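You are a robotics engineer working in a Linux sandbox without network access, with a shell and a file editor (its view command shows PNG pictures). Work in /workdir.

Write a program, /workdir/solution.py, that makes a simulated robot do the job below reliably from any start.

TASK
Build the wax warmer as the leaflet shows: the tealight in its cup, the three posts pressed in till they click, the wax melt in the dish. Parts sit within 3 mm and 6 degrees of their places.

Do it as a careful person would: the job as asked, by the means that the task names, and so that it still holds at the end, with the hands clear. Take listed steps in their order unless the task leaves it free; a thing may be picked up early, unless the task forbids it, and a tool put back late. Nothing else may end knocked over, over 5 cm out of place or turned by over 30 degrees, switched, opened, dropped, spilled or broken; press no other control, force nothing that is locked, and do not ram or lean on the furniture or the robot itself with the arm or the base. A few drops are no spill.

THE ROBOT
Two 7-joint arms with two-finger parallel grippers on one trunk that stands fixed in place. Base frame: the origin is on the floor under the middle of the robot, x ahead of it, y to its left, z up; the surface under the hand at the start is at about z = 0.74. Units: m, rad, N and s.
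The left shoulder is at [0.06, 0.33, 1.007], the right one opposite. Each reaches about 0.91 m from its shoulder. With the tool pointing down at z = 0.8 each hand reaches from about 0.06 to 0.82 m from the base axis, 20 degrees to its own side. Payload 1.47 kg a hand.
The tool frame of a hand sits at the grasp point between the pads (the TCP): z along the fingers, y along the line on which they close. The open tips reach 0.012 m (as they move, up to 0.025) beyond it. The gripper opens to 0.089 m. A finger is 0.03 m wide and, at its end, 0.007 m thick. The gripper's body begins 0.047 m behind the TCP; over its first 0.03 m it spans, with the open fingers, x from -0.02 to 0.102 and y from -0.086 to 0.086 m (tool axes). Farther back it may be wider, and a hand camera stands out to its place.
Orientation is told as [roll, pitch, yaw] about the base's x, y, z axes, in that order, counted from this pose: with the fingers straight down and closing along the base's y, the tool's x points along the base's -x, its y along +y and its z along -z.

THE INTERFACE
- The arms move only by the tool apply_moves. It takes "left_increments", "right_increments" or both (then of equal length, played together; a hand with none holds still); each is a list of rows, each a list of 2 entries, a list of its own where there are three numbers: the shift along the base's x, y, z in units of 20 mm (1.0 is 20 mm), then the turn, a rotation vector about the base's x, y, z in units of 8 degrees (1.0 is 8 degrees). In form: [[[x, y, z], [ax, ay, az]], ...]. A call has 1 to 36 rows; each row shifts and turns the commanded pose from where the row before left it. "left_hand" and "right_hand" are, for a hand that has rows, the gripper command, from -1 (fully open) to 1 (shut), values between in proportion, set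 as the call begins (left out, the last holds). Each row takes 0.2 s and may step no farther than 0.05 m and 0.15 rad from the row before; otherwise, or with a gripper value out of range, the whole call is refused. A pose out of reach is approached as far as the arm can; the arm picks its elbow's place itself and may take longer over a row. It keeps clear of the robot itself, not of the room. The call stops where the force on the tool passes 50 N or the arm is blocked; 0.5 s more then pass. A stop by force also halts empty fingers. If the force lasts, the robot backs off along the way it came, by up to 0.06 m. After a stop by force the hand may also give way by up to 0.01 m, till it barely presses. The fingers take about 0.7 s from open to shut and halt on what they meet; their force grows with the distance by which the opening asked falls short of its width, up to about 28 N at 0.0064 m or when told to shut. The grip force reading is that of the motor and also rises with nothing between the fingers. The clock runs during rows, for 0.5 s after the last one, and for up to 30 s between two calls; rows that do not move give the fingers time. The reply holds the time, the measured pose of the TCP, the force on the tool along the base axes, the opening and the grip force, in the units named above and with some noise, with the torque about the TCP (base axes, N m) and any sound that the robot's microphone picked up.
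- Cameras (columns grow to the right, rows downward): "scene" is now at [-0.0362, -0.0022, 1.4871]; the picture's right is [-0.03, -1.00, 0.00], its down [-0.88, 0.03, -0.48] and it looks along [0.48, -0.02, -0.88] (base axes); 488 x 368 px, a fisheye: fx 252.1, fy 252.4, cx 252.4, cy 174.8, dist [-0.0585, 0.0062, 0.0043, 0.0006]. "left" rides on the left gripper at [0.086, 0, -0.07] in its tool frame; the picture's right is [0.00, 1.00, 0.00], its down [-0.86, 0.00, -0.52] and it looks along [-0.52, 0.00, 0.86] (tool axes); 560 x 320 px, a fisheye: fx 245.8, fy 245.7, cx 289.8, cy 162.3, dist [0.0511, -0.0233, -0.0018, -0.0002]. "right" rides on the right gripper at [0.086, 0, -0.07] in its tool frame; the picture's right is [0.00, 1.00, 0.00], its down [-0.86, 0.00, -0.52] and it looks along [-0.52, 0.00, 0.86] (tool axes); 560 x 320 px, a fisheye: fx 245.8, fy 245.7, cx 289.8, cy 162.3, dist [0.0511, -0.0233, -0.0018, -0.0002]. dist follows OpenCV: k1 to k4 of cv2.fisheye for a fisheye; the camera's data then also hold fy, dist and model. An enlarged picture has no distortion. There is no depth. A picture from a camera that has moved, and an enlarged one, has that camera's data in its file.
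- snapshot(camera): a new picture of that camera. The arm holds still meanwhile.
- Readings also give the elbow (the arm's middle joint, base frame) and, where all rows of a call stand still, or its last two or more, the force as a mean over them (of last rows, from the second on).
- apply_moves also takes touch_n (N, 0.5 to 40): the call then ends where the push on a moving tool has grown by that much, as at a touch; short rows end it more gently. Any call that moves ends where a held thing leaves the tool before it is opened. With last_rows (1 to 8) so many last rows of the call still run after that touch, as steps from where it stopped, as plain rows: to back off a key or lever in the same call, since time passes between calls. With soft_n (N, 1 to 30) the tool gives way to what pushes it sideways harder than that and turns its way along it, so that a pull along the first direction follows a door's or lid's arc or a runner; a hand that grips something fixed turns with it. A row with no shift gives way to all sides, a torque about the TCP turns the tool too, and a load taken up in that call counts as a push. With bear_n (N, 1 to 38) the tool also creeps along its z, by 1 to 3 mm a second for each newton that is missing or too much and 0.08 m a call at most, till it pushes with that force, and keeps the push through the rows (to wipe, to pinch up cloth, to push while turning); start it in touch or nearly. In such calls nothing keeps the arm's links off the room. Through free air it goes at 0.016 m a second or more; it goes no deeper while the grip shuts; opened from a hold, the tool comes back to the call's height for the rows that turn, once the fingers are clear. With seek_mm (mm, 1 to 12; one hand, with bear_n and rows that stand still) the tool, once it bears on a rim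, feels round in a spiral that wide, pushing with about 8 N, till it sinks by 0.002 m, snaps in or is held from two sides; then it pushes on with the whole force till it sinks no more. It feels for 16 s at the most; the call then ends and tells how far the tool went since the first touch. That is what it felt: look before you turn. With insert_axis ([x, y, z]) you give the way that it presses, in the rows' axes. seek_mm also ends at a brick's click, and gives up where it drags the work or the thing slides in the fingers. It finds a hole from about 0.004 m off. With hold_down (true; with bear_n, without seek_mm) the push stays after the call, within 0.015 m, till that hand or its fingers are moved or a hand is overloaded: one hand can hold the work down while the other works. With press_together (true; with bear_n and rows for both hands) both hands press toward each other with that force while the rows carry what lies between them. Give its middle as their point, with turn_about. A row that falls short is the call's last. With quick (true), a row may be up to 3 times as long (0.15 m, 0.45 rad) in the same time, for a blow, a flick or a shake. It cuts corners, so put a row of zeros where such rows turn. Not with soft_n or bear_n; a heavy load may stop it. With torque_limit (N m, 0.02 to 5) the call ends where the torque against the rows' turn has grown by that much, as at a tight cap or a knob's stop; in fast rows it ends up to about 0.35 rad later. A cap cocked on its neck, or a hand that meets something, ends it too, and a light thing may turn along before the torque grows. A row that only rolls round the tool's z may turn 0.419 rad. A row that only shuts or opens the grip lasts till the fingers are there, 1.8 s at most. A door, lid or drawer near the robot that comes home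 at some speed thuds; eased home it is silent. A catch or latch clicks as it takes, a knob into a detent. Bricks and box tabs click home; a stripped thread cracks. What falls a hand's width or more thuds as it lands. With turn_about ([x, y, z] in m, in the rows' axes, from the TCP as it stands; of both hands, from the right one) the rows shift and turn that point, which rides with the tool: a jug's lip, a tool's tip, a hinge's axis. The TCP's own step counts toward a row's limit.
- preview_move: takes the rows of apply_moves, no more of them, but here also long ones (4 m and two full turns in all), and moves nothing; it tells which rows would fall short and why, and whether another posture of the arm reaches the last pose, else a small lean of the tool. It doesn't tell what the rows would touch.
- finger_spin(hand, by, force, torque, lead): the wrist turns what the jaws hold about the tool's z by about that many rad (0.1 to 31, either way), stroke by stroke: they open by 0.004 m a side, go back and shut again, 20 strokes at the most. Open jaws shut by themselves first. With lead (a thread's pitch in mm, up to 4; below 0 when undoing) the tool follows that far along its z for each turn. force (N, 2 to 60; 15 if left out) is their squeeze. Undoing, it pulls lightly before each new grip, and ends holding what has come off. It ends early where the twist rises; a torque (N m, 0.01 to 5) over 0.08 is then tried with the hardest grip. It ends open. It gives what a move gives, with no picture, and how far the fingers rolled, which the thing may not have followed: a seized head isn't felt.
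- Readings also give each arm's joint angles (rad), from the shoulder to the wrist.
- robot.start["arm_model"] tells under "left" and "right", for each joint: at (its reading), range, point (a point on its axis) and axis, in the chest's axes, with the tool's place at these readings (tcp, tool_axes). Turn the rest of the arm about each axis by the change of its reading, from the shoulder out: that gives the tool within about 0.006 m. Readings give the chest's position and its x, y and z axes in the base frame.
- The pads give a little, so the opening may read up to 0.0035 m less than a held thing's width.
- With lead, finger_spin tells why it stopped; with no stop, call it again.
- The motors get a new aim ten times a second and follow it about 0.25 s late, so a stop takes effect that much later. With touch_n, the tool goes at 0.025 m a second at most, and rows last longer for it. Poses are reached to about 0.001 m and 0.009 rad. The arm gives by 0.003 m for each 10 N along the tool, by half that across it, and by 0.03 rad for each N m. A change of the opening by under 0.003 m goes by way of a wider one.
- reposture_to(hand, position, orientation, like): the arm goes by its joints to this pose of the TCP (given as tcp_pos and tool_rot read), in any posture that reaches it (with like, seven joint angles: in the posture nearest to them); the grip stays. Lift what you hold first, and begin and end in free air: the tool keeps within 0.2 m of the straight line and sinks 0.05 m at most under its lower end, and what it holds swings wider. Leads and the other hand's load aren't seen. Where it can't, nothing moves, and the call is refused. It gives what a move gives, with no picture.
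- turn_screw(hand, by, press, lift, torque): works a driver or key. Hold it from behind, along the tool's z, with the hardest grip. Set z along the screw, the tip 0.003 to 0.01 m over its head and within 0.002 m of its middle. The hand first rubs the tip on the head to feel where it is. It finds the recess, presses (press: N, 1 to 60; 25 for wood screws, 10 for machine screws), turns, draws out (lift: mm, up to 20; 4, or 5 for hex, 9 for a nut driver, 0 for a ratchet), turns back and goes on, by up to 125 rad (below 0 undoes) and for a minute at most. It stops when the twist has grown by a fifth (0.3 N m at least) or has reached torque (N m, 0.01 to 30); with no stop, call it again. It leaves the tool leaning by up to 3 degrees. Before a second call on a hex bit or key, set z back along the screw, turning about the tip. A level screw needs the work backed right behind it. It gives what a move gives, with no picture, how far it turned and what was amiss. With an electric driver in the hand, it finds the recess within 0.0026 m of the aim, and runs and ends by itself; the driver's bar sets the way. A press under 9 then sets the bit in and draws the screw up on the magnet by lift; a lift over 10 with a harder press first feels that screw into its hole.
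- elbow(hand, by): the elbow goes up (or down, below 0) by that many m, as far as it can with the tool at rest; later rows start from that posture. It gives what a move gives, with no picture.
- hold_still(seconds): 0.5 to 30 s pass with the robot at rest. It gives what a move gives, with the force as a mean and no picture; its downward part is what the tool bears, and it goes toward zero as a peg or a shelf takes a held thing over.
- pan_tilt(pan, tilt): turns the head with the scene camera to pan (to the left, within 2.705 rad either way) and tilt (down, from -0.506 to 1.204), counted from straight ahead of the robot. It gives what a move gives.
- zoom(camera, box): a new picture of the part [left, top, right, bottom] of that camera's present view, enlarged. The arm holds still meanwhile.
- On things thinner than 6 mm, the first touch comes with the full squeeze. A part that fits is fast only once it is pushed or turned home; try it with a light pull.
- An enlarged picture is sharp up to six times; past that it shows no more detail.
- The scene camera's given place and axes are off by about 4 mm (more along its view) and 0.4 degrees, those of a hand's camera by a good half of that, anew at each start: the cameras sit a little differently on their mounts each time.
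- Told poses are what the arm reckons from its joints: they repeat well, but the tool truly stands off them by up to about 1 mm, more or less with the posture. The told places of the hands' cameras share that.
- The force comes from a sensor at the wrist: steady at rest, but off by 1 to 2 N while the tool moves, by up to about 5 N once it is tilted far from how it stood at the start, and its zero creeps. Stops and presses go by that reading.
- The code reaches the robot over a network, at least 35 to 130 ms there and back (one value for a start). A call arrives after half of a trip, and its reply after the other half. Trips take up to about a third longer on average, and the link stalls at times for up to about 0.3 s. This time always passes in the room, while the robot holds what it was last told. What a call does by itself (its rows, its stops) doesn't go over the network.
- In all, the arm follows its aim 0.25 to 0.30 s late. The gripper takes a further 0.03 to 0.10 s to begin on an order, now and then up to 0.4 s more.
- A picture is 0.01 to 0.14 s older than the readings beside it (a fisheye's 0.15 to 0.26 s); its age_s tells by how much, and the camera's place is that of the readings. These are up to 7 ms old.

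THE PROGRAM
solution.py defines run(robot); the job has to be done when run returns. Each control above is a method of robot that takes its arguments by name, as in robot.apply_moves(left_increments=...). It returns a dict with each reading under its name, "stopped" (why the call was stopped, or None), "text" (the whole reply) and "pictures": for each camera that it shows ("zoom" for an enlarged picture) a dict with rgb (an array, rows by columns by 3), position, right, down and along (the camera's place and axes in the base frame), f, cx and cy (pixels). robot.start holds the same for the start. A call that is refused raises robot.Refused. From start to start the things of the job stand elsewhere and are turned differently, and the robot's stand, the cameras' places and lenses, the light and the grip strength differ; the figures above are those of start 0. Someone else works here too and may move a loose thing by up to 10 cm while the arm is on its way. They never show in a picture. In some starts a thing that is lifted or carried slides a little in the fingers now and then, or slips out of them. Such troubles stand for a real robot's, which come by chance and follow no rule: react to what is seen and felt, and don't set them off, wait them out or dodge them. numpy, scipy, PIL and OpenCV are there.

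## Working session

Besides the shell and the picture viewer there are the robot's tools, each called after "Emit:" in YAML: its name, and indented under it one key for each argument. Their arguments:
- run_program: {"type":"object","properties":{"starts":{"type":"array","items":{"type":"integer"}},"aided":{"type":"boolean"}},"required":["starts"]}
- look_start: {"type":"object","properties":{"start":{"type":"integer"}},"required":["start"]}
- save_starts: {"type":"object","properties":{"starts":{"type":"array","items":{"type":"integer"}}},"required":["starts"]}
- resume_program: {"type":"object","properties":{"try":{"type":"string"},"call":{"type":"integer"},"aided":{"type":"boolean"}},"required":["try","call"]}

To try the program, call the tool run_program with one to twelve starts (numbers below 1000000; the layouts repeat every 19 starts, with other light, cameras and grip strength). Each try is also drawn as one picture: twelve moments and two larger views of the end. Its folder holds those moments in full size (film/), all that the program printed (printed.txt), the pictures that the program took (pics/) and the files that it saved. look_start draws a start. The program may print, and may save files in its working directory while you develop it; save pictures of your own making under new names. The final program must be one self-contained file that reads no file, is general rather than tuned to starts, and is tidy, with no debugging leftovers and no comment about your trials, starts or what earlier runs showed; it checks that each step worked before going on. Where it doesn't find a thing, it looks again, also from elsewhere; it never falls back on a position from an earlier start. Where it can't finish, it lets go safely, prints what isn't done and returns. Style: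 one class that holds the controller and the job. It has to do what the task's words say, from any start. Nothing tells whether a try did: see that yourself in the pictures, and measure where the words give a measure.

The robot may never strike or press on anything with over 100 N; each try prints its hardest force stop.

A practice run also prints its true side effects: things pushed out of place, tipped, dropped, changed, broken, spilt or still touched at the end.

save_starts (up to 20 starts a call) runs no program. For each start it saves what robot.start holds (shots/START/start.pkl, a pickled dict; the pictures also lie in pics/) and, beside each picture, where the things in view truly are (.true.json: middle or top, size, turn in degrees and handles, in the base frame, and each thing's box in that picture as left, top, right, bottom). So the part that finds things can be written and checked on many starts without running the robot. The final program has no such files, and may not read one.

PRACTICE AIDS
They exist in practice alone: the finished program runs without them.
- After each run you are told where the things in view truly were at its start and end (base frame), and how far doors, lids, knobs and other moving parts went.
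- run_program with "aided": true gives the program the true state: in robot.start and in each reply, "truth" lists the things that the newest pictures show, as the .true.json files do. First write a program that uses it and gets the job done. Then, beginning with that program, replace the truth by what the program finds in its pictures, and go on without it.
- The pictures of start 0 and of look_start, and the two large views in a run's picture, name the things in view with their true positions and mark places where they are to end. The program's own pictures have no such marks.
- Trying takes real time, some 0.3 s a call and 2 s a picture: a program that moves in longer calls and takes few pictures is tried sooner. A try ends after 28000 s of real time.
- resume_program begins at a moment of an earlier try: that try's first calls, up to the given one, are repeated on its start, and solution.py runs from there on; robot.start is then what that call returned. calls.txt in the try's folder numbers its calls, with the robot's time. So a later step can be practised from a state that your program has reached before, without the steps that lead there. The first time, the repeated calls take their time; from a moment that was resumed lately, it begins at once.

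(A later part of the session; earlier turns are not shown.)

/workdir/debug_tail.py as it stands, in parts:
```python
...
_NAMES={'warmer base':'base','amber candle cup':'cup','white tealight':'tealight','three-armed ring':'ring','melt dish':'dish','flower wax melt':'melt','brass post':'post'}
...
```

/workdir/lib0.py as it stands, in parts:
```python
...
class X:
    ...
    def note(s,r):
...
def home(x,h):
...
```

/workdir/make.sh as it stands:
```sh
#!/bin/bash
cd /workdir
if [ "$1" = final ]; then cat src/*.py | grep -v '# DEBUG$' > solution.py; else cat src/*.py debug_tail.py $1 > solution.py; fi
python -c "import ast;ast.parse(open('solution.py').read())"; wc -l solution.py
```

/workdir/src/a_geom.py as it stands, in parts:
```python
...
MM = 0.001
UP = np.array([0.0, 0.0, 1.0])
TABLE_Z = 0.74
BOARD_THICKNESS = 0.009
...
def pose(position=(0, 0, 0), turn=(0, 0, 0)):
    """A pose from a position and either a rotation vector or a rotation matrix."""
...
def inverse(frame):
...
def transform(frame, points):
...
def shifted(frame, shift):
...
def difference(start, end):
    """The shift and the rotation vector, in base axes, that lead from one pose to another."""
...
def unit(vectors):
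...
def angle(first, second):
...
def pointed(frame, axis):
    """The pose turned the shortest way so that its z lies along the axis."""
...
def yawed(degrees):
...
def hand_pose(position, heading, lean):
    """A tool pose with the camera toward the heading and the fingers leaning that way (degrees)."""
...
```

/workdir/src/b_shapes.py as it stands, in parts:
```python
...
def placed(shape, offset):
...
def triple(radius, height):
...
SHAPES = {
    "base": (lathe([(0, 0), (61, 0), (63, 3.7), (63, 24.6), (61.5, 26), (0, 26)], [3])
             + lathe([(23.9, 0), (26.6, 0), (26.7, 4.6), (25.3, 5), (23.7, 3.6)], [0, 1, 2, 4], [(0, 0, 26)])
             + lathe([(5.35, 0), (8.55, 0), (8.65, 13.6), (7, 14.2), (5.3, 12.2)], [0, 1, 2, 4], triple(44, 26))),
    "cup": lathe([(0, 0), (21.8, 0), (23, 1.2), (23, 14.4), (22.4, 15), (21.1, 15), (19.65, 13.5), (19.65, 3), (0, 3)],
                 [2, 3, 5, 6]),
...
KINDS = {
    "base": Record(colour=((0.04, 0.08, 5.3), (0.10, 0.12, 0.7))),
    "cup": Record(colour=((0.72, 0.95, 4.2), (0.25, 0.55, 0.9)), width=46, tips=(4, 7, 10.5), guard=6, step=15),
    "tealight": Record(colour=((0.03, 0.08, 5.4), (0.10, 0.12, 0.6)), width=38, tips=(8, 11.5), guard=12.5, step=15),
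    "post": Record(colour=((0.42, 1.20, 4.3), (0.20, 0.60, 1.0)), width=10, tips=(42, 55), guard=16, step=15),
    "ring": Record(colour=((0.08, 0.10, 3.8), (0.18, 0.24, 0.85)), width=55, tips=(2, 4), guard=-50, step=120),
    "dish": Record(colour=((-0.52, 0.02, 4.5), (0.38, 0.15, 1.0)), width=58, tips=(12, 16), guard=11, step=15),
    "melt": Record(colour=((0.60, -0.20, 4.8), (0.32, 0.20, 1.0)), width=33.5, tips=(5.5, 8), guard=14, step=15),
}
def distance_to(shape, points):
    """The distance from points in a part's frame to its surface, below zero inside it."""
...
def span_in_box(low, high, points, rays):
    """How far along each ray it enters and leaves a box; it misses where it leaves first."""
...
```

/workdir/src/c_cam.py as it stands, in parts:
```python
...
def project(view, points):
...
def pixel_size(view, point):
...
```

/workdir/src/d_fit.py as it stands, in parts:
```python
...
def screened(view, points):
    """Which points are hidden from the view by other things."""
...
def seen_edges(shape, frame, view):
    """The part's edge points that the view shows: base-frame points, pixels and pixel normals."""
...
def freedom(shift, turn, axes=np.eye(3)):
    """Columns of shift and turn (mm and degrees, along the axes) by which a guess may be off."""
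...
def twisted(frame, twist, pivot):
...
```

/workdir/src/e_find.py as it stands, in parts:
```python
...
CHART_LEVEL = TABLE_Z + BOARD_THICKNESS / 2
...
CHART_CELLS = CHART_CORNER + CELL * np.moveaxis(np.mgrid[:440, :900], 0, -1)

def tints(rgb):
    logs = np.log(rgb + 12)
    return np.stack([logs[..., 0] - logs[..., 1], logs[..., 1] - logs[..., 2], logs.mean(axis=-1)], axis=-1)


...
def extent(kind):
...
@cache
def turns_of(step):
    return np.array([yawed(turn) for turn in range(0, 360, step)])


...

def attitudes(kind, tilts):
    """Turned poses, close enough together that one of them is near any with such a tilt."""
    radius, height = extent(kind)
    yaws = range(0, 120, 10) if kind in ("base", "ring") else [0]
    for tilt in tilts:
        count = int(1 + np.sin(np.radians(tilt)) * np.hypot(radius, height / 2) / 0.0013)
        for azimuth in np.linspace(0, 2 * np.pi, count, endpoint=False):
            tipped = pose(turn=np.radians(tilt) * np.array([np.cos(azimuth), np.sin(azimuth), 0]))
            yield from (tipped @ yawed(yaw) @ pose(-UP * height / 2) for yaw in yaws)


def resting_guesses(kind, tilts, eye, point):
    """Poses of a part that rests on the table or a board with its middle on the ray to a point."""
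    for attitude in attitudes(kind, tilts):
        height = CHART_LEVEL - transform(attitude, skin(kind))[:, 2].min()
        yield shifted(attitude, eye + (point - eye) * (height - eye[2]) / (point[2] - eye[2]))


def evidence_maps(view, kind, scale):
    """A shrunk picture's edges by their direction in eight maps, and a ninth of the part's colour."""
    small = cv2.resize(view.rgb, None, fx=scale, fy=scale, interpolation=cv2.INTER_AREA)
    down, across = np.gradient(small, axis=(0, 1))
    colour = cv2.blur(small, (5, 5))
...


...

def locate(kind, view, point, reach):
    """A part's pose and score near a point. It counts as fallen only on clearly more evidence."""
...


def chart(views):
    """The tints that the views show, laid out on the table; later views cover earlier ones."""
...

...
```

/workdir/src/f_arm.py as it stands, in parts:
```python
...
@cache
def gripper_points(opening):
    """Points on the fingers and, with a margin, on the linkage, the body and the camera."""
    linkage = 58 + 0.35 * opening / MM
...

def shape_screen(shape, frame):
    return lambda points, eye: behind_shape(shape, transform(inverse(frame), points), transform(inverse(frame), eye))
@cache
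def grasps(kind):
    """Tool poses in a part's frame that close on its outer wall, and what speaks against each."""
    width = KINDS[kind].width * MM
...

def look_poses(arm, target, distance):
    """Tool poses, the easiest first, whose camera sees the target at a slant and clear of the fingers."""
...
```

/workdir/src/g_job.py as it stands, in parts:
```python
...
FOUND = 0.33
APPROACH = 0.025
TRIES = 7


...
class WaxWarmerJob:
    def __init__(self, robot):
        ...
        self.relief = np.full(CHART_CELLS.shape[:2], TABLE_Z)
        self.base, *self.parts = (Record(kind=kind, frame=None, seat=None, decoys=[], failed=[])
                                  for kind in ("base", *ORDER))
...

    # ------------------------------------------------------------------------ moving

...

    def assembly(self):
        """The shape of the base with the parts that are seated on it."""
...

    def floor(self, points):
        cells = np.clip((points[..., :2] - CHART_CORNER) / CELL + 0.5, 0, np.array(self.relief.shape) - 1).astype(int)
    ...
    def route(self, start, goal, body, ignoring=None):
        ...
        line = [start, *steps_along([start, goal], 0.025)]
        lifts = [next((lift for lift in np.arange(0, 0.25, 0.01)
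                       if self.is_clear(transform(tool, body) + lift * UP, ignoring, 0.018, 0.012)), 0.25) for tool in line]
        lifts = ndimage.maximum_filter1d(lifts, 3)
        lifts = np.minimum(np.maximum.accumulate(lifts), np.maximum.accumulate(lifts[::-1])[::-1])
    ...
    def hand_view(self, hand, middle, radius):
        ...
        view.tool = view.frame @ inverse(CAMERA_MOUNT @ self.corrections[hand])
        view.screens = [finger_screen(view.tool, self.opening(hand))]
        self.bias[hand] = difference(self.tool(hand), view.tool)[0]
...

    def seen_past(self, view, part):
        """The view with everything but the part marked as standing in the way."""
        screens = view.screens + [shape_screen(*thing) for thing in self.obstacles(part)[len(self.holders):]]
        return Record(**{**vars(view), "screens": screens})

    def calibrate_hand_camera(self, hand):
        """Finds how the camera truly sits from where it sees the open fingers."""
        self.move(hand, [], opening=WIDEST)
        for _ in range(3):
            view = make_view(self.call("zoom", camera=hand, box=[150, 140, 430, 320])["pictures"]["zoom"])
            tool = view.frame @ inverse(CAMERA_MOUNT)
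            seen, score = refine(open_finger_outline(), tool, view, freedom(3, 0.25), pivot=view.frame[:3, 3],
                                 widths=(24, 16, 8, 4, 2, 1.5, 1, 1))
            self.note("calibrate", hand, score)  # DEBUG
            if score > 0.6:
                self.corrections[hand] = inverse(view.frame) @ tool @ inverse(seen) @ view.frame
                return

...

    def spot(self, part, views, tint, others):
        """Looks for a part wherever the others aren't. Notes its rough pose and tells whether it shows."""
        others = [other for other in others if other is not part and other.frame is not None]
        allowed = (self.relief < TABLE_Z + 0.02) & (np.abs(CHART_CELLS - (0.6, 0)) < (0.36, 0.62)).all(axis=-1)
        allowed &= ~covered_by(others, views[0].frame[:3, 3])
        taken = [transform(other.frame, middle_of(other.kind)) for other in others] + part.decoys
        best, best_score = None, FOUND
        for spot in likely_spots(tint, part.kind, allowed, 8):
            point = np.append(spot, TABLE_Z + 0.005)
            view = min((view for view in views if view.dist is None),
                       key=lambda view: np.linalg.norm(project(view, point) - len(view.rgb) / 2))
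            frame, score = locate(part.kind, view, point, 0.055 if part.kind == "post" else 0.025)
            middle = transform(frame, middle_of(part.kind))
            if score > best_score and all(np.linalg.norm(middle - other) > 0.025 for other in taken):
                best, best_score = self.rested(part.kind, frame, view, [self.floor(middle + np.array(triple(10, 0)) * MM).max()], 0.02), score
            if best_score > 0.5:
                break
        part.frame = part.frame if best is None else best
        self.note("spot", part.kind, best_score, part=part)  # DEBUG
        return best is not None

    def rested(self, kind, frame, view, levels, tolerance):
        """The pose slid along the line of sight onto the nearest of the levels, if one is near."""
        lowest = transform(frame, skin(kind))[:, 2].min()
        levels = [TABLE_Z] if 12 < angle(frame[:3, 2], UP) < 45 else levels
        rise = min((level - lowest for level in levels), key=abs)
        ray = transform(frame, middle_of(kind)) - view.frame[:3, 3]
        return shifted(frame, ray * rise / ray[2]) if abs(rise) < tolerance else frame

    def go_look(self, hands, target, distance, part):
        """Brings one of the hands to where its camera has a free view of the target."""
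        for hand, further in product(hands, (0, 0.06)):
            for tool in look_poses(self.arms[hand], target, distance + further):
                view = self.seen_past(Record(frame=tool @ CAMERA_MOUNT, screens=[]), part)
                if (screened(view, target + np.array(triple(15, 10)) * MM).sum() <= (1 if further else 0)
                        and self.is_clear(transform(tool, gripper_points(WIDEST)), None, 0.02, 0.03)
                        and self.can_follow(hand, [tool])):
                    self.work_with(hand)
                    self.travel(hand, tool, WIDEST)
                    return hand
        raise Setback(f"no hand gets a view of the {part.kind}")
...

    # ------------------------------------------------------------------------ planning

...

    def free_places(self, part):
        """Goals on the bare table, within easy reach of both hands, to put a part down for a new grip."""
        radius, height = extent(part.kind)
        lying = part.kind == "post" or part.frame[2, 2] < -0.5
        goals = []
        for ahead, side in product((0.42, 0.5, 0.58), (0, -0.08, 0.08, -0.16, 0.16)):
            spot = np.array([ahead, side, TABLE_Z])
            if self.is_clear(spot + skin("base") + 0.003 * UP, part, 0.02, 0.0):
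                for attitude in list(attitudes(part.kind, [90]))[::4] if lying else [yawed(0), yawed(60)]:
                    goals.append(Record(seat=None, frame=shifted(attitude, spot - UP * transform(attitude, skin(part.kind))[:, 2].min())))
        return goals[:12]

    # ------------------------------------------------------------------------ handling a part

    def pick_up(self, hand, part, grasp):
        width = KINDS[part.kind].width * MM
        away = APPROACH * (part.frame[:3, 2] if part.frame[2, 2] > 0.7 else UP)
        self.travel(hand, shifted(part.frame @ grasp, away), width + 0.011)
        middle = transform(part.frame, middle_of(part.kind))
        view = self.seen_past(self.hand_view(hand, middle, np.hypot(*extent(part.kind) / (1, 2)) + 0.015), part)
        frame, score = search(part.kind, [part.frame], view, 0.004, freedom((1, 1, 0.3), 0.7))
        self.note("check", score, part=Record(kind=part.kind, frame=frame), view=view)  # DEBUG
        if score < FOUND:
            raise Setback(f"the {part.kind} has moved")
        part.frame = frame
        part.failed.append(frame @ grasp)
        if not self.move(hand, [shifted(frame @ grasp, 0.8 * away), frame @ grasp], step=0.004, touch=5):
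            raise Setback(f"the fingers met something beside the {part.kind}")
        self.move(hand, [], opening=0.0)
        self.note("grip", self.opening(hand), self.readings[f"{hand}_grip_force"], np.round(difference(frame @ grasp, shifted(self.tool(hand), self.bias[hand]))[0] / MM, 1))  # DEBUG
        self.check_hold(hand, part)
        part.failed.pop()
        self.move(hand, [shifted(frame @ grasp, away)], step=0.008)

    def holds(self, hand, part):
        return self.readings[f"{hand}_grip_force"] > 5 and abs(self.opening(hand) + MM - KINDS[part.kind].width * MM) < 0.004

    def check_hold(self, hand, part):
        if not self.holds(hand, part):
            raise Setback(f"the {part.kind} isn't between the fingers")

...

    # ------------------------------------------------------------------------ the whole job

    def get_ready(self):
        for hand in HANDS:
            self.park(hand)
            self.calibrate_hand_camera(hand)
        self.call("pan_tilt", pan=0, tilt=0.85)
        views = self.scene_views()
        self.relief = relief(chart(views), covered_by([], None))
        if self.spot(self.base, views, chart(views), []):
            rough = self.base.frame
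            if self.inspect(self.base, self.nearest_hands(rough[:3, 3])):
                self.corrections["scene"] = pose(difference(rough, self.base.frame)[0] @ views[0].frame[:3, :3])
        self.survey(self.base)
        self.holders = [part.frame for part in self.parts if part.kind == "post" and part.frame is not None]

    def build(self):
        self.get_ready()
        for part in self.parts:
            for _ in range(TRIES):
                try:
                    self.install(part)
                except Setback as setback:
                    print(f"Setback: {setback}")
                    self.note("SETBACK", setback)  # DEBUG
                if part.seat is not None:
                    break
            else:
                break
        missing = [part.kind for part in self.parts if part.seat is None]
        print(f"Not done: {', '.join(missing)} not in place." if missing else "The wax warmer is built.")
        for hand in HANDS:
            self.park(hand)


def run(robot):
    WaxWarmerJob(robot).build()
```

View /workdir/pics/m.png

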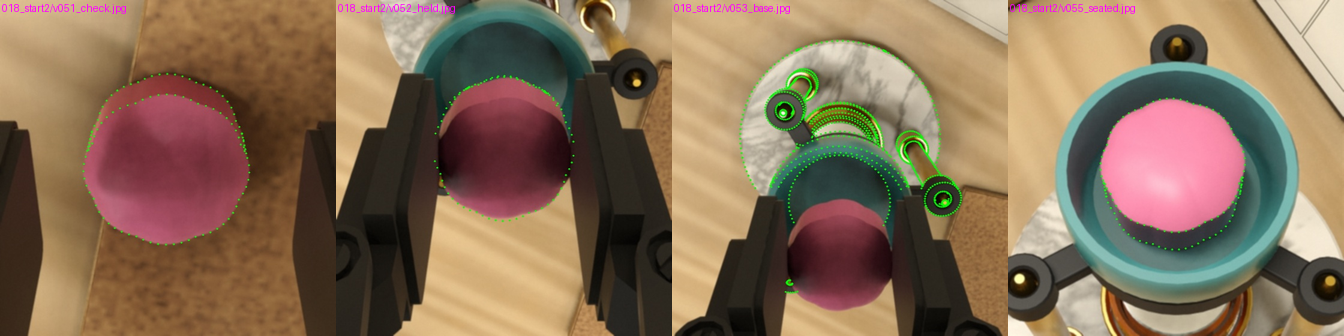

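```bash
cd /workdir && mkdir -p old && cp -r src old/src_018 && python - <<'P'
import re
def sub(path, old, new):
    s=open(path).read(); assert s.count(old)==1,(path,old[:50],s.count(old)); open(path,'w').write(s.replace(old,new))
def block(path, start, end, new):
    s=open(path).read(); i=s.index(start); j=s.index(end,i+1) if end else len(s); open(path,'w').write(s[:i]+new+s[j:])
open('ed.py','w').write('''def sub(path, old, new):
    s=open(path).read(); assert s.count(old)==1,(path,old[:50],s.count(old)); open(path,'w').write(s.replace(old,new))
def block(path, start, end, new):
    s=open(path).read(); i=s.index(start); j=s.index(end,i+1) if end else len(s); open(path,'w').write(s[:i]+new+s[j:])
A,B,C,D,E,F,G=['/workdir/src/'+n+'.py' for n in 'a_geom b_shapes c_cam d_fit e_find f_arm g_job'.split()]
''')
from ed import *
block(E,'def attitudes(','def evidence_maps(','''def attitudes(kind, tilts):
    """Turned poses, close enough together that one of them is near any with such a tilt."""
    radius, height = extent(kind)
    spins = range(0, {"base": 360, "ring": 120}.get(kind, 1), 10)
    for tilt in tilts:
        count = int(1 + np.sin(np.radians(tilt)) * np.hypot(radius, height / 2) / 0.0013)
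        for azimuth, spin in product(np.linspace(0, 360, count, endpoint=False), spins):
            yield yawed(azimuth) @ pose(turn=(0, -np.radians(tilt), 0)) @ yawed(spin) @ pose(-middle_of(kind))


def lowest_point(kind, frame):
    return transform(frame, skin(kind))[:, 2].min()


def resting_guesses(kind, tilts, eye, point, level):
    """Poses of a part that rests on a level with its middle on the ray to a point."""
    for attitude in attitudes(kind, tilts):
        height = level - lowest_point(kind, attitude)
        yield shifted(attitude, eye + (point - eye) * (height - eye[2]) / (point[2] - eye[2]))


''')
block(E,'def locate(','def chart(','''def locate(kind, shape, view, point, reach, level=CHART_LEVEL):
    """A part's pose and score near a point. It counts as fallen only on clearly more evidence."""
    options = [(shape, *stance) for stance in STANCES.get(kind, ROUND_STANCES)]
    if kind == "post" and level == CHART_LEVEL:
        options.append((shape + SHAPES["holder"], *STANCES[kind][0]))
    fits = []
    for shape, tilts, turn, handicap in options:
        guesses = resting_guesses(kind, tilts, view.frame[:3, 3], point, level)
        frame, score = search(kind, guesses, view, reach, freedom((6, 6, 3), turn), shape)
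        evidence = len(seen_edges(shape, frame, view)[0]) * max(score - handicap - 0.25, 0.01 * (score - handicap))
        fits.append((evidence, frame, score - handicap))
    return max(fits, key=lambda entry: entry[0])[1:]


def triangulate(kind, frame, first, second):
    """Settles from a second view what the first leaves open: the part's distance and its lean to it."""
    middle = transform(frame, middle_of(kind))
    ray = unit(middle - first.frame[:3, 3])
    across = unit(np.cross(ray, frame[:3, 2]))
    guesses = [twisted(frame, np.append(ray * depth, across * swing), middle)
               for depth, swing in product(np.arange(-24, 25, 4) * MM, np.radians(np.arange(-24, 25, 6)))]
    axes = np.stack([across, np.cross(ray, across), ray], axis=1)
    return search(kind, guesses, second, 0.003, freedom((1, 1, 5), (5, 2, 2), axes))


''')
sub(E,'''0, -1)


def tints''','''0, -1)

# The ways a part may rest: its tilts, by how much a guess may be turned (degrees), and a handicap.
ROUND_STANCES = [([0, 12, 24], 8, 0), ([38, 52, 90], 8, 0.08), ([180], 8, 0.08)]
STANCES = {"base": [([0], (0.3, 0.3, 5), 0)],
           "ring": [([0, 14], 8, 0)],
           "post": [([0], 1, 0), ([90], (1, 1, 7), 0.06), ([30, 45, 58, 70, 80, 102], 7, 0.1)]}


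def tints''')

block(F,'@cache\ndef grasps(','def look_poses(','''def upright_grasps(kind):
    """Tool poses in a part's frame that come from its top side, and what speaks against each."""
    width = KINDS[kind].width * MM
    slants = [(0, 7), (0, -7)] + [(pitch, 0) for pitch in (0, 15, 30, 40, 50, -15, -30, -40, -50)]
    for (rank, tip), (pitch, offset) in product(enumerate(KINDS[kind].tips), slants):
        tool = hand_pose((0, 0, 0), 0, pitch)
        corner = np.clip(-pitch * (0.3 if kind == "post" else 0.6), -11, 11) * MM
        contact = transform(tool, (corner - offset * MM, 0, tip_reach(width) - 0.004))
        lowest = transform(tool, pad_points(width))[:, 2].min()
        yield shifted(tool, (-contact[0], 0, tip * MM - lowest)), 2.0 * rank + 0.3 * bool(offset)


def lying_post_grasps():
    """Grasps whose fingertips reach no farther than the far side of the post."""
    for (rank, height), pitch in product(enumerate((66, 52, 32)), (60, 75, 90, -35, -45, -60, -90)):
        tool = hand_pose((0, 0, 0), 0, pitch)
        corner = transform(tool, (np.sign(pitch) * 0.0155, 0, tip_reach(0.01)))
        yield shifted(tool, np.array([np.sign(pitch) * 4.2, 0, height]) * MM - corner), 5.0 + 2.0 * rank


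@cache
def grasps(kind):
    """All grasps round a part that touch it with the pads alone, and their costs."""
    width = KINDS[kind].width * MM
    sideways = [*upright_grasps(kind), *(lying_post_grasps() if kind == "post" else ())]
    points = np.concatenate([gripper_points(width + play) for play in (0.003, 0.01)])
    valid = [(turn @ grasp, cost) for (grasp, cost), turn in product(sideways, turns_of(15))
             if distance_to(SHAPES[kind], transform(turn @ grasp, points)).min() > 0.7 * MM]
    return tuple(np.array(column) for column in zip(*valid))


''')
sub(B,'tips=(5.5, 8), guard=14','tips=(7, 5), guard=14')

block(G,'        self.base, *self.parts = (','    # ------------------------------------------------------------------------ moving','''        self.base, *self.parts = (Record(kind=kind, frame=None, seat=None, pressed=False, decoys=[], failed=[])
                                  for kind in ("base", *ORDER))
        self.base_is_lost = True
        self.holders = []

''')
block(G,'    def assembly(self)','    def floor(','''    def shape_of(self, part):
        """The base's shape includes the parts that are seated on it."""
        seated = [other for other in self.parts if part is self.base and other.seat is not None]
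        return sum((placed(SHAPES[other.kind], other.seat) for other in seated), SHAPES[part.kind])

    def middle(self, part):
        return transform(part.frame, middle_of(part.kind))

    def note_pose(self, part, frame):
        """Takes a new pose for a part; what is seated goes along with the base."""
        part.frame = frame
        for other in self.parts:
            if other.seat is not None:
                other.frame = self.base.frame @ pose(other.seat)

    def is_at_base(self, part):
        return (part is not self.base and part.frame is not None
                and np.linalg.norm((self.middle(part) - self.middle(self.base))[:2]) < 0.085)

    def obstacles(self, ignoring=None):
        loose = [part for part in (self.base, *self.parts) if part.frame is not None and part.seat is None]
        return ([(SHAPES["holder"], frame) for frame in self.holders]
                + [(self.shape_of(part), part.frame) for part in loose if part is not ignoring])

''')
sub(G,'''        lifts = [next((lift for lift in np.arange(0, 0.25, 0.01)
                       if self.is_clear(transform(tool, body) + lift * UP, ignoring, 0.018, 0.012)), 0.25) for tool in line]
        lifts = ndimage''','''        lifts = []
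        for tool in line:
            points = transform(tool, body)
            heights = np.arange(max(0.0, CRUISING_Z - points[:, 2].min()), 0.25, 0.01)
            lifts.append(next((lift for lift in heights if self.is_clear(points + lift * UP, ignoring, 0.018, 0.012)), 0.25))
        lifts = ndimage''')
sub(G,'APPROACH = 0.025\n','APPROACH = 0.025\nCRUISING_Z = TABLE_Z + 0.047\n')
block(G,'    def seen_past(','    def calibrate_hand_camera','''    def seen_past(self, view, part):
        """The view with everything but the part marked as standing in the way."""
        screens = view.screens + [shape_screen(*thing) for thing in self.obstacles(part)[len(self.holders):]]
        return Record(**{**vars(view), "screens": screens})

    def without_twins(self, view, part):
        """The view with the known parts of the same kind painted out."""
        mask = np.zeros(view.rgb.shape[:2], np.uint8)
        for twin in self.parts:
            if twin.kind == part.kind and twin is not part and twin.frame is not None:
                hull = cv2.convexHull(np.int32(project(view, transform(twin.frame, skin(twin.kind))).clip(-9000, 9000)))
                cv2.fillConvexPoly(mask, hull, 1)
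                cv2.polylines(mask, [hull], True, 1, int(np.clip(0.006 / pixel_size(view, self.middle(twin)), 1, 60)))
        painted = cv2.inpaint(np.uint8(view.rgb), mask, 3, cv2.INPAINT_TELEA)
        return Record(**{**vars(view), "rgb": np.where(mask[..., None], cv2.blur(painted, (7, 7)), view.rgb)})

''')
block(G,'    def spot(','    # ------------------------------------------------------------------------ planning','''    def spot(self, part, views, tint, others):
        """Looks for a part wherever the others aren't. Notes its rough pose and tells whether it shows."""
        others = [other for other in others if other is not part and other.frame is not None]
        allowed = (self.relief < TABLE_Z + 0.02) & (np.abs(CHART_CELLS - (0.6, 0)) < (0.36, 0.62)).all(axis=-1)
        allowed &= ~covered_by(others, views[0].frame[:3, 3])
        taken = [self.middle(other) for other in others] + part.decoys
        best_score = FOUND
        for spot in likely_spots(tint, part.kind, allowed, 8):
            point = np.append(spot, CHART_LEVEL)
            view = self.without_twins(most_central(views, point), part)
            frame, score = locate(part.kind, self.shape_of(part), view, point, 0.055 if part.kind == "post" else 0.025)
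            middle = transform(frame, middle_of(part.kind))
            if score > best_score and all(np.linalg.norm(middle - other) > 0.025 for other in taken):
                level = self.floor(middle + np.array(triple(10, 0)) * MM).max()
                self.note_pose(part, rested(part.kind, frame, view, [level], 0.02))
                best_score = score
            if best_score > 0.5:
                break
        self.note("spot", part.kind, best_score, part=part)  # DEBUG
        return best_score > FOUND

    def still_there(self, part, views):
        if part.frame is None or any(np.linalg.norm(decoy - self.middle(part)) < 0.01 for decoy in part.decoys):
            return False
        view = self.seen_past(most_central(views, self.middle(part)), part)
        return search(part.kind, [part.frame], view, 0.008, freedom(2, 2), self.shape_of(part))[1] > FOUND

    def survey(self, wanted):
        """Checks from the head what has moved. Tells whether the wanted part is in view."""
        views = self.scene_views()
        tint = chart(views)
        self.relief = relief(tint, covered_by([self.base], views[0].frame[:3, 3]))
        lost = [part for part in (self.base, *self.parts) if part.seat is None and not self.still_there(part, views)]
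        return all([self.spot(part, views, tint, [self.base, *self.parts]) or part is not wanted for part in lost])

    def go_look(self, part, target, distance, unlike=None):
        """Brings a hand to where it has a free view of the target, if need be unlike an earlier view."""
        places = [target] if self.base.frame is None else [target, self.middle(self.base)]
        hands = sorted(HANDS, key=lambda hand: np.sum(np.linalg.norm(places - self.arms[hand].points[0], axis=1) ** 6))
        for hand, further in product(hands, (0, 0.06)):
            for tool in look_poses(self.arms[hand], target, distance + further):
                view = self.seen_past(Record(frame=tool @ CAMERA_MOUNT, screens=[]), part)
                if unlike and angle(unit(target - view.frame[:3, 3]), unit(target - unlike.frame[:3, 3])) < 35:
                    continue
                if (screened(view, target + np.array(triple(15, 10)) * MM).sum() <= (1 if further else 0)
                        and self.is_clear(transform(tool, gripper_points(WIDEST)), None, 0.02, 0.03)
                        and self.can_follow(hand, [tool])):
                    self.work_with(hand)
                    self.travel(hand, tool, WIDEST)
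                    return hand
        raise Setback(f"no hand gets a view of the {part.kind}")

    def inspect(self, part, point, reach=0.03, level=CHART_LEVEL):
        """Measures a part's pose near a point, from two sides unless it plainly stands. Gives the hand used."""
        hand = self.go_look(part, point, reach + (0.19 if part is self.base else 0.17))
        view = self.without_twins(self.seen_past(self.hand_view(hand, point, size_of(part.kind) + reach), part), part)
        frame, score = locate(part.kind, self.shape_of(part), view, point, reach, level)
        self.note("inspect", hand, part.kind, score, part=Record(kind=part.kind, frame=frame), view=view)  # DEBUG
        if score > FOUND - 0.08 and (level > CHART_LEVEL or angle(frame[:3, 2], UP) > 27):
            first, middle = view, transform(frame, middle_of(part.kind))
            hand = self.go_look(part, middle, 0.22, unlike=first)
            view = self.without_twins(self.seen_past(self.hand_view(hand, middle, size_of(part.kind) + 0.03), part), part)
            frame, score = triangulate(part.kind, frame, first, view)
            self.note("second", hand, part.kind, score, part=Record(kind=part.kind, frame=frame), view=view)  # DEBUG
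        if score < FOUND:
            part.decoys = part.decoys[-1:] + [point]
            raise Setback(f"the {part.kind} isn't there")
        self.note_pose(part, rested(part.kind, frame, view, [TABLE_Z, TABLE_Z + BOARD_THICKNESS], 0.0045))
        return hand

    def leads(self, part):
        """Where to inspect for a part: on the base, where the head sees it, then where a hand does."""
        last = np.array([0.6, 0, TABLE_Z]) if part.frame is None else np.append(self.middle(part)[:2], TABLE_Z)
        if self.is_at_base(part):
            for height in sorted({30, max(30, SEATS[part.kind][0][2])}, reverse=True):
                perch = transform(self.base.frame, UP * height * MM)
                yield perch + UP * 0.02, 0.06, perch[2]
        for _ in range(3):
            if not self.survey(part):
                break
            yield self.middle(part), 0.03, CHART_LEVEL
        part.decoys = []
        grid = [np.array([ahead, side, TABLE_Z]) for ahead, side in product((0.7, 0.45), (0, -0.22, 0.22, -0.44, 0.44))]
        for place in sorted([last, *grid], key=lambda place: np.linalg.norm(place - last)):
            with suppress(Setback):
                view = self.hand_view(self.go_look(part, place, 0.3), place, 0.2)
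                if self.spot(part, [view], chart([view]), self.parts):
                    yield self.middle(part), 0.04, CHART_LEVEL

    def find(self, part):
        """Looks for a part till a hand has seen it from close by. Gives that hand."""
        for lead in self.leads(part):
            with suppress(Setback):
                return self.inspect(part, *lead)
        raise Setback(f"the {part.kind} is nowhere to be seen")

    def base_in(self, view):
        """The base's pose as a view shows it, near where it is known to be, and its score."""
        return search("base", [self.base.frame], self.seen_past(view, self.base), 0.012,
                      freedom((3, 3, 1), (0.15, 0.15, 3)), self.shape_of(self.base))

    def measure_base(self, hand):
        """Renews the base's pose from where the hand is now."""
        top = max([26 * MM] + [part.seat[2] for part in self.parts if part.seat is not None])
        view = self.hand_view(hand, transform(self.base.frame, UP * (top + 26 * MM) / 2), 0.085)
        frame, score = self.base_in(view)
        self.note("base", score, part=Record(kind="base", frame=frame), view=view, shape=self.shape_of(self.base))  # DEBUG
        self.base_is_lost = score < FOUND
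        if self.base_is_lost:
            raise Setback("the base isn't where it was")
        self.note_pose(self.base, frame)

    def side_view(self, hand, part, middle):
        """What the idle hand sees of a held part, brought into line with the base if that shows."""
        idle, = HANDS.keys() - {hand}
        view = self.hand_view(idle, middle - 0.03 * UP, 0.11)
        view.screens.append(gripper_screen(shifted(self.tool(hand), self.bias[hand]), self.opening(hand)))
        frame, score = self.base_in(view)
        self.note("sidebase", score, np.round(difference(frame, self.base.frame)[0] / MM, 1))  # DEBUG
        if score > FOUND:
            view.frame = shifted(view.frame, difference(frame, self.base.frame)[0])
        return self.seen_past(view, part)

    def measure_grasp(self, hand, part, grasp):
        """Where the tool is in the held part's frame, as the part may have slid in the fingers."""
        middle = transform(self.tool(hand) @ inverse(grasp), middle_of(part.kind))
        own = self.hand_view(hand, middle, size_of(part.kind) + 0.02)
        side = self.side_view(hand, part, middle)
        self.keep("held", kind=part.kind, own=own, side=side, grasp=grasp, hand=hand)  # DEBUG
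        part.frame = held_pose(part.kind, own.tool @ inverse(grasp), own, side)
        self.note("held", *LAST, np.round(difference(own.tool @ inverse(grasp), part.frame)[0] / MM, 1), part=part, view=own)  # DEBUG
        self.note("side", part=part, view=side)  # DEBUG
        return inverse(part.frame) @ own.tool

''')
sub(E,'def chart(views):','''def rested(kind, frame, view, levels, tolerance):
    """The pose slid along the line of sight onto the nearest of the levels, if one is near."""
    tilt = angle(frame[:3, 2], UP)
    if abs(tilt - 90) < 3:
        frame = pointed(frame @ pose(middle_of(kind)), unit(frame[:3, 2] * (1, 1, 0))) @ pose(-middle_of(kind))
    levels = [TABLE_Z] if 12 < tilt < 27 else levels
    rise = min((level - lowest_point(kind, frame) for level in levels), key=abs)
    ray = transform(frame, middle_of(kind)) - view.frame[:3, 3]
    return shifted(frame, ray * rise / ray[2]) if abs(rise) < tolerance else frame


LAST = []  # DEBUG
def held_pose(kind, expected, own, side):
    """A held part's pose. It counts as slid only if that suits the two views clearly better."""
    axes, pivot = own.tool[:3, :3], transform(own.tool, UP * 0.015)
    guesses = [twisted(expected, np.append(-UP * sunk, axes[:, 1] * swing), pivot)
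               for sunk, swing in product((-0.005, 0, 0.005, 0.01), np.radians(np.arange(-28, 29, 7)))]
    slid = [search(kind, guesses, view, 0.005, freedom((4, 1, 4), (1, 6, 0.7), axes))[0] for view in (own, side)]
    fits, leeway = [], freedom((0.7, 0.5, 0.7), 0.7, axes)
    LAST.clear()  # DEBUG
    for guess, handicap in zip([expected, *slid], (0, 0.1, 0.1)):
        frame, score = search(kind, [guess], own, 0.002, leeway)
        fits.append((score + search(kind, [frame], side, 0.001, leeway)[1] - handicap, frame))
        LAST.append(f"{score:.2f}+{fits[-1][0] + handicap - score:.2f}")  # DEBUG
    return max(fits, key=lambda entry: entry[0])[1]


def most_central(views, point):
    """The enlarged view that has the point nearest to its middle."""
    return min((view for view in views if view.dist is None),
               key=lambda view: np.linalg.norm(project(view, point) - len(view.rgb) / 2))


def chart(views):''')
sub(E,'@cache\ndef turns_of','''def size_of(kind):
    """The radius of the ball round a part's middle that holds it."""
    return np.hypot(*extent(kind) / (1, 2))


@cache
def turns_of''')
sub(E,'''    radius, height = extent(kind)
    spins''','    spins')
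sub(E,'np.hypot(radius, height / 2) / 0.0013','size_of(kind) / 0.0013')
block(F,'@cache\ndef gripper_points','def shape_screen','''def body_boxes(opening):
    """Corners of the linkage, the body, its plug and the camera in the tool frame."""
    linkage = 58 + 0.35 * opening / MM
    return list(np.array([[(-20, -linkage, -80), (20, linkage, -42)], [(-37, -52, -250), (37, 52, -47)],
                          [(-62, -20, -125), (-32, 20, -80)], [(37, -20, -100), (107, 20, -57)]]) * MM)


@cache
def gripper_points(opening):
    """Points on the fingers and, with a margin, on the rest of the gripper."""
    return np.concatenate([pad_points(opening)] + [box_skin(*box, 0.007) for box in finger_boxes(opening)[2:]]
                          + [box_skin(low - 0.005, high + 0.005, 0.011) for low, high in body_boxes(opening)])


def gripper_screen(tool, opening):
    def hides(points, eye):
        points, eye = transform(inverse(tool), points), transform(inverse(tool), eye)
        spans = [span_in_box(*box, points, unit(eye - points)) for box in finger_boxes(opening) + body_boxes(opening)[:2]]
        return np.any([leave > enter for enter, leave in spans], axis=0)
    return hides


''')
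sub(G,'[finger_screen(view.tool','[gripper_screen(view.tool')
block(G,'    def free_places(','    # ------------------------------------------------------------------------ the whole job','''    def free_places(self, part):
        """Goals on the bare table, within easy reach of both hands, to put a part down for a new grip."""
        attitude = next(attitudes(part.kind, [90 if part.kind == "post" else 0]))
        goals = []
        for ahead, side in product((0.5, 0.58, 0.42), (0, -0.08, 0.08, -0.16, 0.16, -0.24, 0.24)):
            spot = np.array([ahead, side, TABLE_Z])
            if self.is_clear(spot + skin("base") + 0.003 * UP, None, 0.02, 0.0):
                goals.append(Record(seat=None, frame=shifted(attitude, spot - UP * lowest_point(part.kind, attitude))))
        return goals[:5]

    # ------------------------------------------------------------------------ handling a part

    def lower(self, hand, goal, touch, beyond=0.0, step=0.002):
        """Goes by feel to a tool pose, or that far beyond it. Gives the height by which it stays above."""
        self.move(hand, [shifted(goal, -beyond * UP)], step=step, touch=touch)
        return self.tool(hand)[2, 3] + self.bias[hand][2] - goal[2, 3]

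    def pick_up(self, hand, part, grasp):
        width = KINDS[part.kind].width * MM
        away = APPROACH * (part.frame[:3, 2] if part.frame[2, 2] > 0.7 else UP)
        self.travel(hand, shifted(part.frame @ grasp, away), width + 0.011)
        view = self.seen_past(self.hand_view(hand, self.middle(part), size_of(part.kind) + 0.015), part)
        frame, score = search(part.kind, [part.frame], view, 0.004, freedom((1, 1, 0.3), 0.7))
        self.note("check", score, part=Record(kind=part.kind, frame=frame), view=view)  # DEBUG
        if score < FOUND:
            raise Setback(f"the {part.kind} has moved")
        part.frame, pick = frame, frame @ grasp
        part.failed.append(pick)
        self.move(hand, [shifted(pick, away)], step=0.004)
        if self.lower(hand, pick, touch=4, step=0.003) > 0.003:
            raise Setback(f"the fingers met something beside the {part.kind}")
        self.move(hand, [], opening=0.0)
        self.note("grip", self.opening(hand), self.readings[f"{hand}_grip_force"], np.round(difference(pick, shifted(self.tool(hand), self.bias[hand]))[0] / MM, 1), self.readings[f"{hand}_contact_force"])  # DEBUG
        self.check_hold(hand, part)
        part.failed.pop()
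        self.move(hand, [shifted(pick, away)], step=0.008)

    def holds(self, hand, part):
        return self.readings[f"{hand}_grip_force"] > 5 and abs(self.opening(hand) + MM - KINDS[part.kind].width * MM) < 0.004

    def check_hold(self, hand, part):
        if not self.holds(hand, part):
            raise Setback(f"the {part.kind} isn't between the fingers")

    def carry(self, hand, part, grasp, place):
        """Takes the held part low over the table, and up and over its goal at the end."""
        body = np.concatenate([gripper_points(KINDS[part.kind].width * MM), transform(inverse(grasp), skin(part.kind))])
        level = shifted(place, UP * (self.aim[hand][2, 3] - place[2, 3]))
        try:
            self.move(hand, self.route(self.aim[hand], level, body, part)[:-1] + [shifted(place, APPROACH * UP)], step=0.025)
        finally:
            part.frame = self.tool(hand) @ inverse(grasp)
        self.check_hold(hand, part)

    def line_up(self, hand, part, plan):
        """Looks at the held part and at its goal till the one is right above the other."""
        for _ in range(4):
            if plan.goal.seat is not None:
                self.measure_base(hand)
            plan.grasp = self.measure_grasp(hand, part, plan.grasp)
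            places, gap = self.placements(part.kind, plan.goal, plan.grasp)
            places = sorted(places, key=lambda place: np.linalg.norm(difference(plan.place, place)[1]))
            place = next((place for place in places
                          if self.fits(part, place, 0.006, False) and self.can_follow(hand, [place])), None)
            if place is None:
                raise Setback(f"the {part.kind} can't be put in as it is held")
            shift, turn = np.linalg.norm(difference(plan.place, place), axis=1)
            plan.place = place
            if shift < 0.005 and turn < 0.07:
                return gap
            self.carry(hand, part, plan.grasp, place)
        raise Setback(f"the {part.kind} keeps shifting")

    def push_in(self, hand, part, place):
        """Presses the held post into its socket, on and on while it goes in. Tells whether it is home."""
        self.sounds = ""
        for _ in range(3):
            short = self.lower(hand, place, touch=7, beyond=0.006)
            self.note("down", "post", "gap", 0, "short", round(short / MM, 1), self.sounds, self.readings[f"{hand}_contact_force"])  # DEBUG
            part.pressed = "snap" in self.sounds or "click" in self.sounds
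            if part.pressed or not -0.004 < short < 0.0115:
                break
        return part.pressed

    def put_down(self, hand, part, plan):
        """Lowers the held part onto its goal by feel; a post is pressed till it clicks."""
        self.carry(hand, part, plan.grasp, plan.place)
        for _ in range(3):
            gap = self.line_up(hand, part, plan)
            self.move(hand, [shifted(plan.place, 0.9 * APPROACH * UP)], step=0.004)
            if part.kind == "post" and plan.goal.seat is not None and gap < MM:
                is_down = self.push_in(hand, part, plan.place)
            else:
                is_down = self.lower(hand, plan.place, touch=4, beyond=0.0 if gap > MM else 0.002) < 0.0025
                self.note("down", is_down, "gap", round(gap / MM, 1), "short", round((self.tool(hand)[2, 3] + self.bias[hand][2] - plan.place[2, 3]) / MM, 1), self.readings[f"{hand}_contact_force"])  # DEBUG
            if is_down or not self.move(hand, [shifted(plan.place, APPROACH * UP)], step=0.002, touch=5):
                return self.let_go(hand)
        raise Setback(f"the {part.kind} doesn't go in")

    def let_go(self, hand):
        self.move(hand, [], opening=self.opening(hand) + 0.0065)
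        self.move(hand, [shifted(self.aim[hand], self.bias[hand] + 0.055 * UP)], step=0.012)

    def put_back(self, hand, part, grasp, origin):
        """Frees the hand after a setback: what it holds goes back, or at least down till it rests."""
        with suppress(Setback):
            if self.holds(hand, part):
                return self.put_down(hand, part, Record(grasp=grasp, goal=Record(seat=None, frame=origin), place=origin @ grasp))
        with suppress(Setback):
            if self.holds(hand, part):
                self.lower(hand, self.aim[hand], touch=3, beyond=self.aim[hand][2, 3] - TABLE_Z)
        self.let_go(hand)

    def bring(self, part):
        """One go at bringing a part to its seat, or to where it can be gripped better."""
        if self.base_is_lost:
            self.find(self.base)
            self.base_is_lost = False
        hand = self.find(part)
        hands = sorted(HANDS, key=lambda other: other != hand)
        plan = self.plan(part, self.seats_for(part), hands) or self.plan(part, self.free_places(part), hands)
        if plan is None:
            raise Setback(f"the {part.kind} can't be gripped where it is")
        self.work_with(plan.hand)
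        origin = part.frame
        try:
            self.pick_up(plan.hand, part, plan.grasp)
            origin = part.frame
            self.put_down(plan.hand, part, plan)
        except Setback:
            self.put_back(plan.hand, part, plan.grasp, origin)
            raise

    def look_at_seat(self, part, seat):
        """Gives the hand that looked and how far the part is off its seat, if it sits level there."""
        middle = transform(self.base.frame, seat + middle_of(part.kind))
        hand = self.go_look(part, middle, 0.2)
        self.measure_base(hand)
        expected = self.base.frame @ pose(seat)
        view = self.seen_past(self.hand_view(hand, middle, size_of(part.kind) + 0.02), part)
        self.keep("seat", kind=part.kind, view=view, expected=expected)  # DEBUG
        frame, score = search(part.kind, expected @ turns_of(KINDS[part.kind].step)[:3], view, 0.006, freedom((3, 3, 1), 3))
        shift, tilt = frame[:3, 3] - expected[:3, 3], angle(frame[:3, 2], expected[:3, 2])
        self.note("seated", score, np.round(shift / MM, 1), round(tilt, 1), part=Record(kind=part.kind, frame=frame), view=view)  # DEBUG
        if score < FOUND or tilt > 5 or np.linalg.norm(shift) > 0.006:
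            raise Setback(f"the {part.kind} isn't in its seat")
        part.frame = frame
        return hand, shift

    def press_home(self, hand, part, slide, force):
        """Presses on the part's top with shut fingers and slides it along."""
        top = transform(part.frame, 2 * middle_of(part.kind))
        tools = [hand_pose(top, heading, lean) @ pose(-UP * tip_reach(0)) for heading, lean in product(range(0, 360, 30), (0, 15, 30))]
        for tool in sorted(tools, key=lambda tool: float(strain(self.arms[hand], tool))):
            if self.is_clear(transform(tool, gripper_points(0)), part, MM, 0) and self.can_follow(hand, [tool]):
                self.travel(hand, shifted(tool, 0.015 * UP), 0.0)
                self.move(hand, [])
                self.lower(hand, tool, touch=force, beyond=0.008, step=0.001)
                self.note("press", self.sounds, self.readings[f"{hand}_contact_force"])  # DEBUG
                slid = shifted(self.aim[hand], self.bias[hand] + slide - 0.8 * MM * UP)
                self.move(hand, [shifted(slid, -slide), slid], step=0.0005)
                self.move(hand, [shifted(slid, 0.04 * UP)], step=0.012)
                part.pressed = True
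                return

    def settle(self, part):
        """Checks that the part sits right. A post that hasn't clicked is pressed; the melt is centred."""
        if not self.is_at_base(part):
            return
        seat = min((goal.seat for goal in self.seats_for(part)),
                   key=lambda seat: np.linalg.norm(transform(self.base.frame, seat) - part.frame[:3, 3]))
        for tolerance in (1.6 * MM, 2 * MM, 2.4 * MM, 2.8 * MM):
            hand, shift = self.look_at_seat(part, seat)
            if part.kind == "post" and not part.pressed:
                self.press_home(hand, part, np.zeros(3), 9)
            elif part.kind == "melt" and np.linalg.norm(shift[:2]) > tolerance:
                self.press_home(hand, part, -shift * (1, 1, 0), 2)
            elif part.kind == "post" or np.linalg.norm(shift) < 2.8 * MM:
                part.seat = seat
                return
        raise Setback(f"the {part.kind} doesn't sit right")

''')
block(G,'    def get_ready(',None,'''    def get_ready(self):
        """Learns how the cameras sit and what stands where."""
        for hand in HANDS:
            self.park(hand)
            self.calibrate_hand_camera(hand)
        self.call("pan_tilt", pan=0, tilt=0.85)
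        views = self.scene_views()
        tint = chart(views)
        self.relief = relief(tint, covered_by([], None))
        if self.spot(self.base, views, tint, []):
            rough = self.base.frame
            with suppress(Setback):
                self.inspect(self.base, self.middle(self.base))
                self.corrections["scene"] = pose(difference(rough, self.base.frame)[0] @ views[0].frame[:3, :3])
                self.base_is_lost = False
        self.survey(self.base)
        self.holders = [part.frame for part in self.parts if part.kind == "post" and part.frame is not None]

    def attempt(self, step, *arguments):
        try:
            step(*arguments)
        except Setback as setback:
            print(f"Setback: {setback}")
            self.note("SETBACK", setback)  # DEBUG

    def install(self, part):
        for _ in range(TRIES):
            self.attempt(self.bring, part)
            self.attempt(self.settle, part)
            if part.seat is not None:
                return True
        return False

    def build(self):
        self.attempt(self.get_ready)
        if all(self.install(part) for part in self.parts):
            print("The wax warmer is built.")
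        else:
            print("Not done: not in place are", ", ".join(part.kind for part in self.parts if part.seat is None))
        for hand in HANDS:
            self.attempt(self.park, hand)


def run(robot):
    WaxWarmerJob(robot).build()
''')
P
cat t4.py; python - <<'P'
import pickle,glob
d=pickle.load(open(glob.glob('/workdir/runs/010_start4/d.pkl')[0],'rb')); print(d.keys()); print(d['T'][:3])
s=pickle.load(open('/workdir/shots/4/start.pkl','rb')); print(s['arm_model']['right']['range'])
P
```

```text
from dev import *
class Fake:
    Refused=Exception
WaxWarmerJob.note=lambda s,*a,**k:SC.append(a[2]) if a[0]=='spot' else None
def job(s):
    D=data(s); r=Fake(); r.start=pickle.load(open(f'shots/{s}/start.pkl','rb')); J=WaxWarmerJob(r)
    J.scene_views=lambda:[make_view(p,J.corrections['scene']) for p in [D['scene']]+D['tiles']]
    V=J.scene_views(); J.relief=relief(chart(V),covered_by([],None)); J.spot(J.base,V,chart(V),[]); B=true_pose(D['T']['warmer base'][0])
    J.corrections['scene']=pose(difference(J.base.frame,B)[0]@V[0].frame[:3,:3]); J.base.frame=B
    J.survey(J.base); return J,D
SC=[]
if __name__=='__main__':
  for s in map(int,sys.argv[1:]):
    SC.clear(); t=time.time(); J,D=job(s); out=[f"{SC[0]:.2f} {np.linalg.norm(J.corrections['scene'][:3,3])*1000:.0f}"]
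    for p,sc in zip(J.parts,SC[1:]):
        if p.frame is None: out.append(p.kind+' MISS'); continue
        tt=min((t for n in NAMES if NAMES[n]==p.kind for t in D['T'][n]),key=lambda t:np.linalg.norm(p.frame[:3,3]-t['centre']))
        e=(transform(p.frame,middle_of(p.kind))-transform(true_pose(tt),middle_of(p.kind)))*1000
        out.append(f"{p.kind[:2]} {sc:.2f} {e[0]:.0f},{e[1]:.0f},{e[2]:.0f} t{angle(p.frame[:3,2],UP)-tt['tilt']:.0f}")
    print(s,'|'.join(out),f'{time.time()-t:.0f}s',flush=True)
dict_keys(['scene', 'T', 'tiles', 'parts', ('fing', 'left'), ('fing', 'right'), 'T1'])Traceback (most recent call last):
  File "<stdin>", line 2, in <module>
KeyError: slice(None, 3, None)
```

```bash
cd /workdir && cat >> debug_tail.py <<'P'
import pickle as _pk
def _keep(self,name,**k):
    def pack(v):
        if isinstance(v,Record) and hasattr(v,'rgb'):
            d={a:b for a,b in vars(v).items() if a!='screens'}; d['rgb']=cv2.imencode('.png',np.uint8(np.round(v.rgb)))[1]; return d
        return v
    d={a:pack(b) for a,b in k.items()}
    d['parts']=[(p.kind,p.frame,p.seat) for p in (self.base,*self.parts)]
    d['readings']={a:b for a,b in self.readings.items() if a!='pictures'}; d['bias']=self.bias
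    _pk.dump(d,open(f'k{_N[1]:03d}_{name}.pkl','wb'))
WaxWarmerJob.keep=_keep
_LASTT={}
_call2=WaxWarmerJob.call
def _c2(self,control,**k):
    r=_call2(self,control,**k)
    T=r.get('truth') or []
    if r.get('pictures'):
        for n in {t['name'] for t in T}: _LASTT[n]=[t for t in T if t['name']==n]
    return r
WaxWarmerJob.call=_c2
def _verdict(self):
    if not _LASTT: return
    self.call('snapshot',camera='scene')
    b=np.array(_LASTT['warmer base'][0]['centre']); out=[]; ok=True
    for n,k in _NAMES.items():
        for t in _LASTT.get(n,[]) if k!='base' else []:
            d=(np.array(t['centre'])-b)*1000; r=np.hypot(*d[:2])-{'post':44,'ring':11}.get(k,0)
            z=(t['centre'][2]-dict(cup=.7735,tealight=.782,post=.812,ring=.849,dish=.859,melt=.867)[k])*1000
            out.append(f"{k[:2]} {r:.1f},{z:.0f},{t['tilt']}"); ok&=np.hypot(r,z)<3 and t['tilt']<6
    self.note('VERDICT','OK' if ok else 'FAIL',' '.join(out),'t',self.readings['time'])
def run(robot):
    J=WaxWarmerJob(robot)
    try: J.build(); _verdict(J)
    except Exception: J.note('CRASH',_tb.format_exc())
P
./make.sh && python - <<'P'
import pickle,glob
d=pickle.load(open(glob.glob('/workdir/runs/010_start4/d.pkl')[0],'rb')); print(d['T']['flower wax melt'])
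s=pickle.load(open('/workdir/shots/4/start.pkl','rb')); print(s['arm_model']['right']['range'])
P
python t4.py 4 7 11 & python t4.py 2 18 0; wait
```

```text
1430 solution.py
[{'name': 'flower wax melt', 'centre': [0.683, -0.457, 0.749], 'size': [0.034, 0.034, 0.018], 'yaw': 67.0, 'tilt': 0, 'foot_top_z': [0.74, 0.758]}]
[[-3.05433, 3.05433], [-2.02458, 2.05949], [-3.05433, 3.05433], [-0.05236, 3.15905], [-3.05433, 3.05433], [-1.65806, 3.10669], [-3.05433, 3.05433]]
2 0.60 3|cu 0.54 -4,-0,2 t5|te 0.67 -2,0,1 t2|po 0.63 3,1,-0 t1|po 0.61 2,1,-0 t0|po 0.61 2,1,-0 t1|ri 0.71 1,1,0 t0|di 0.60 -2,-2,1 t2|me 0.74 -0,-0,-2 t-4 14s
4 0.62 11|cu 0.62 -7,3,6 t-9|te 0.58 -1,1,1 t4|po 0.59 2,0,-0 t0|po 0.61 2,-0,-0 t0|po 0.62 2,-0,-0 t1|ri 0.71 -5,0,5 t-0|di 0.64 -1,1,-0 t-0|me 0.79 -1,1,0 t2 16s
7 0.59 8|cu 0.58 -2,1,3 t6|te 0.73 2,0,1 t2|po 0.58 0,0,-0 t0|po 0.58 -1,-0,-0 t1|po 0.59 -0,-0,-0 t1|ri 0.63 0,0,1 t1|di 0.58 1,1,0 t0|me 0.78 1,-0,0 t1 13s
18 0.63 6|cup MISS|te 0.70 -1,-1,1 t2|po 0.61 1,2,-0 t0|po 0.60 -0,3,-0 t1|po 0.58 0,2,-0 t1|ri 0.71 -2,-0,0 t0|di 0.62 -2,-2,1 t2|me 0.82 -0,-2,0 t1 22s
11 0.63 3|cu 0.56 -2,1,2 t4|te 0.66 -0,0,1 t2|po 0.64 -0,1,-0 t1|po 0.61 0,0,-0 t0|po 0.63 -0,1,-0 t0|ri 0.74 -0,-1,0 t1|di 0.64 1,0,0 t0|me 0.78 2,0,0 t2 13s
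0 0.57 6|cu 0.53 -2,-1,1 t2|te 0.56 1,1,1 t2|po 0.57 2,2,-0 t0|po 0.58 1,3,-0 t1|po 0.59 2,2,-0 t0|ri 0.67 -2,1,0 t0|di 0.59 1,-1,0 t0|me 0.78 0,-2,0 t0 15s
```

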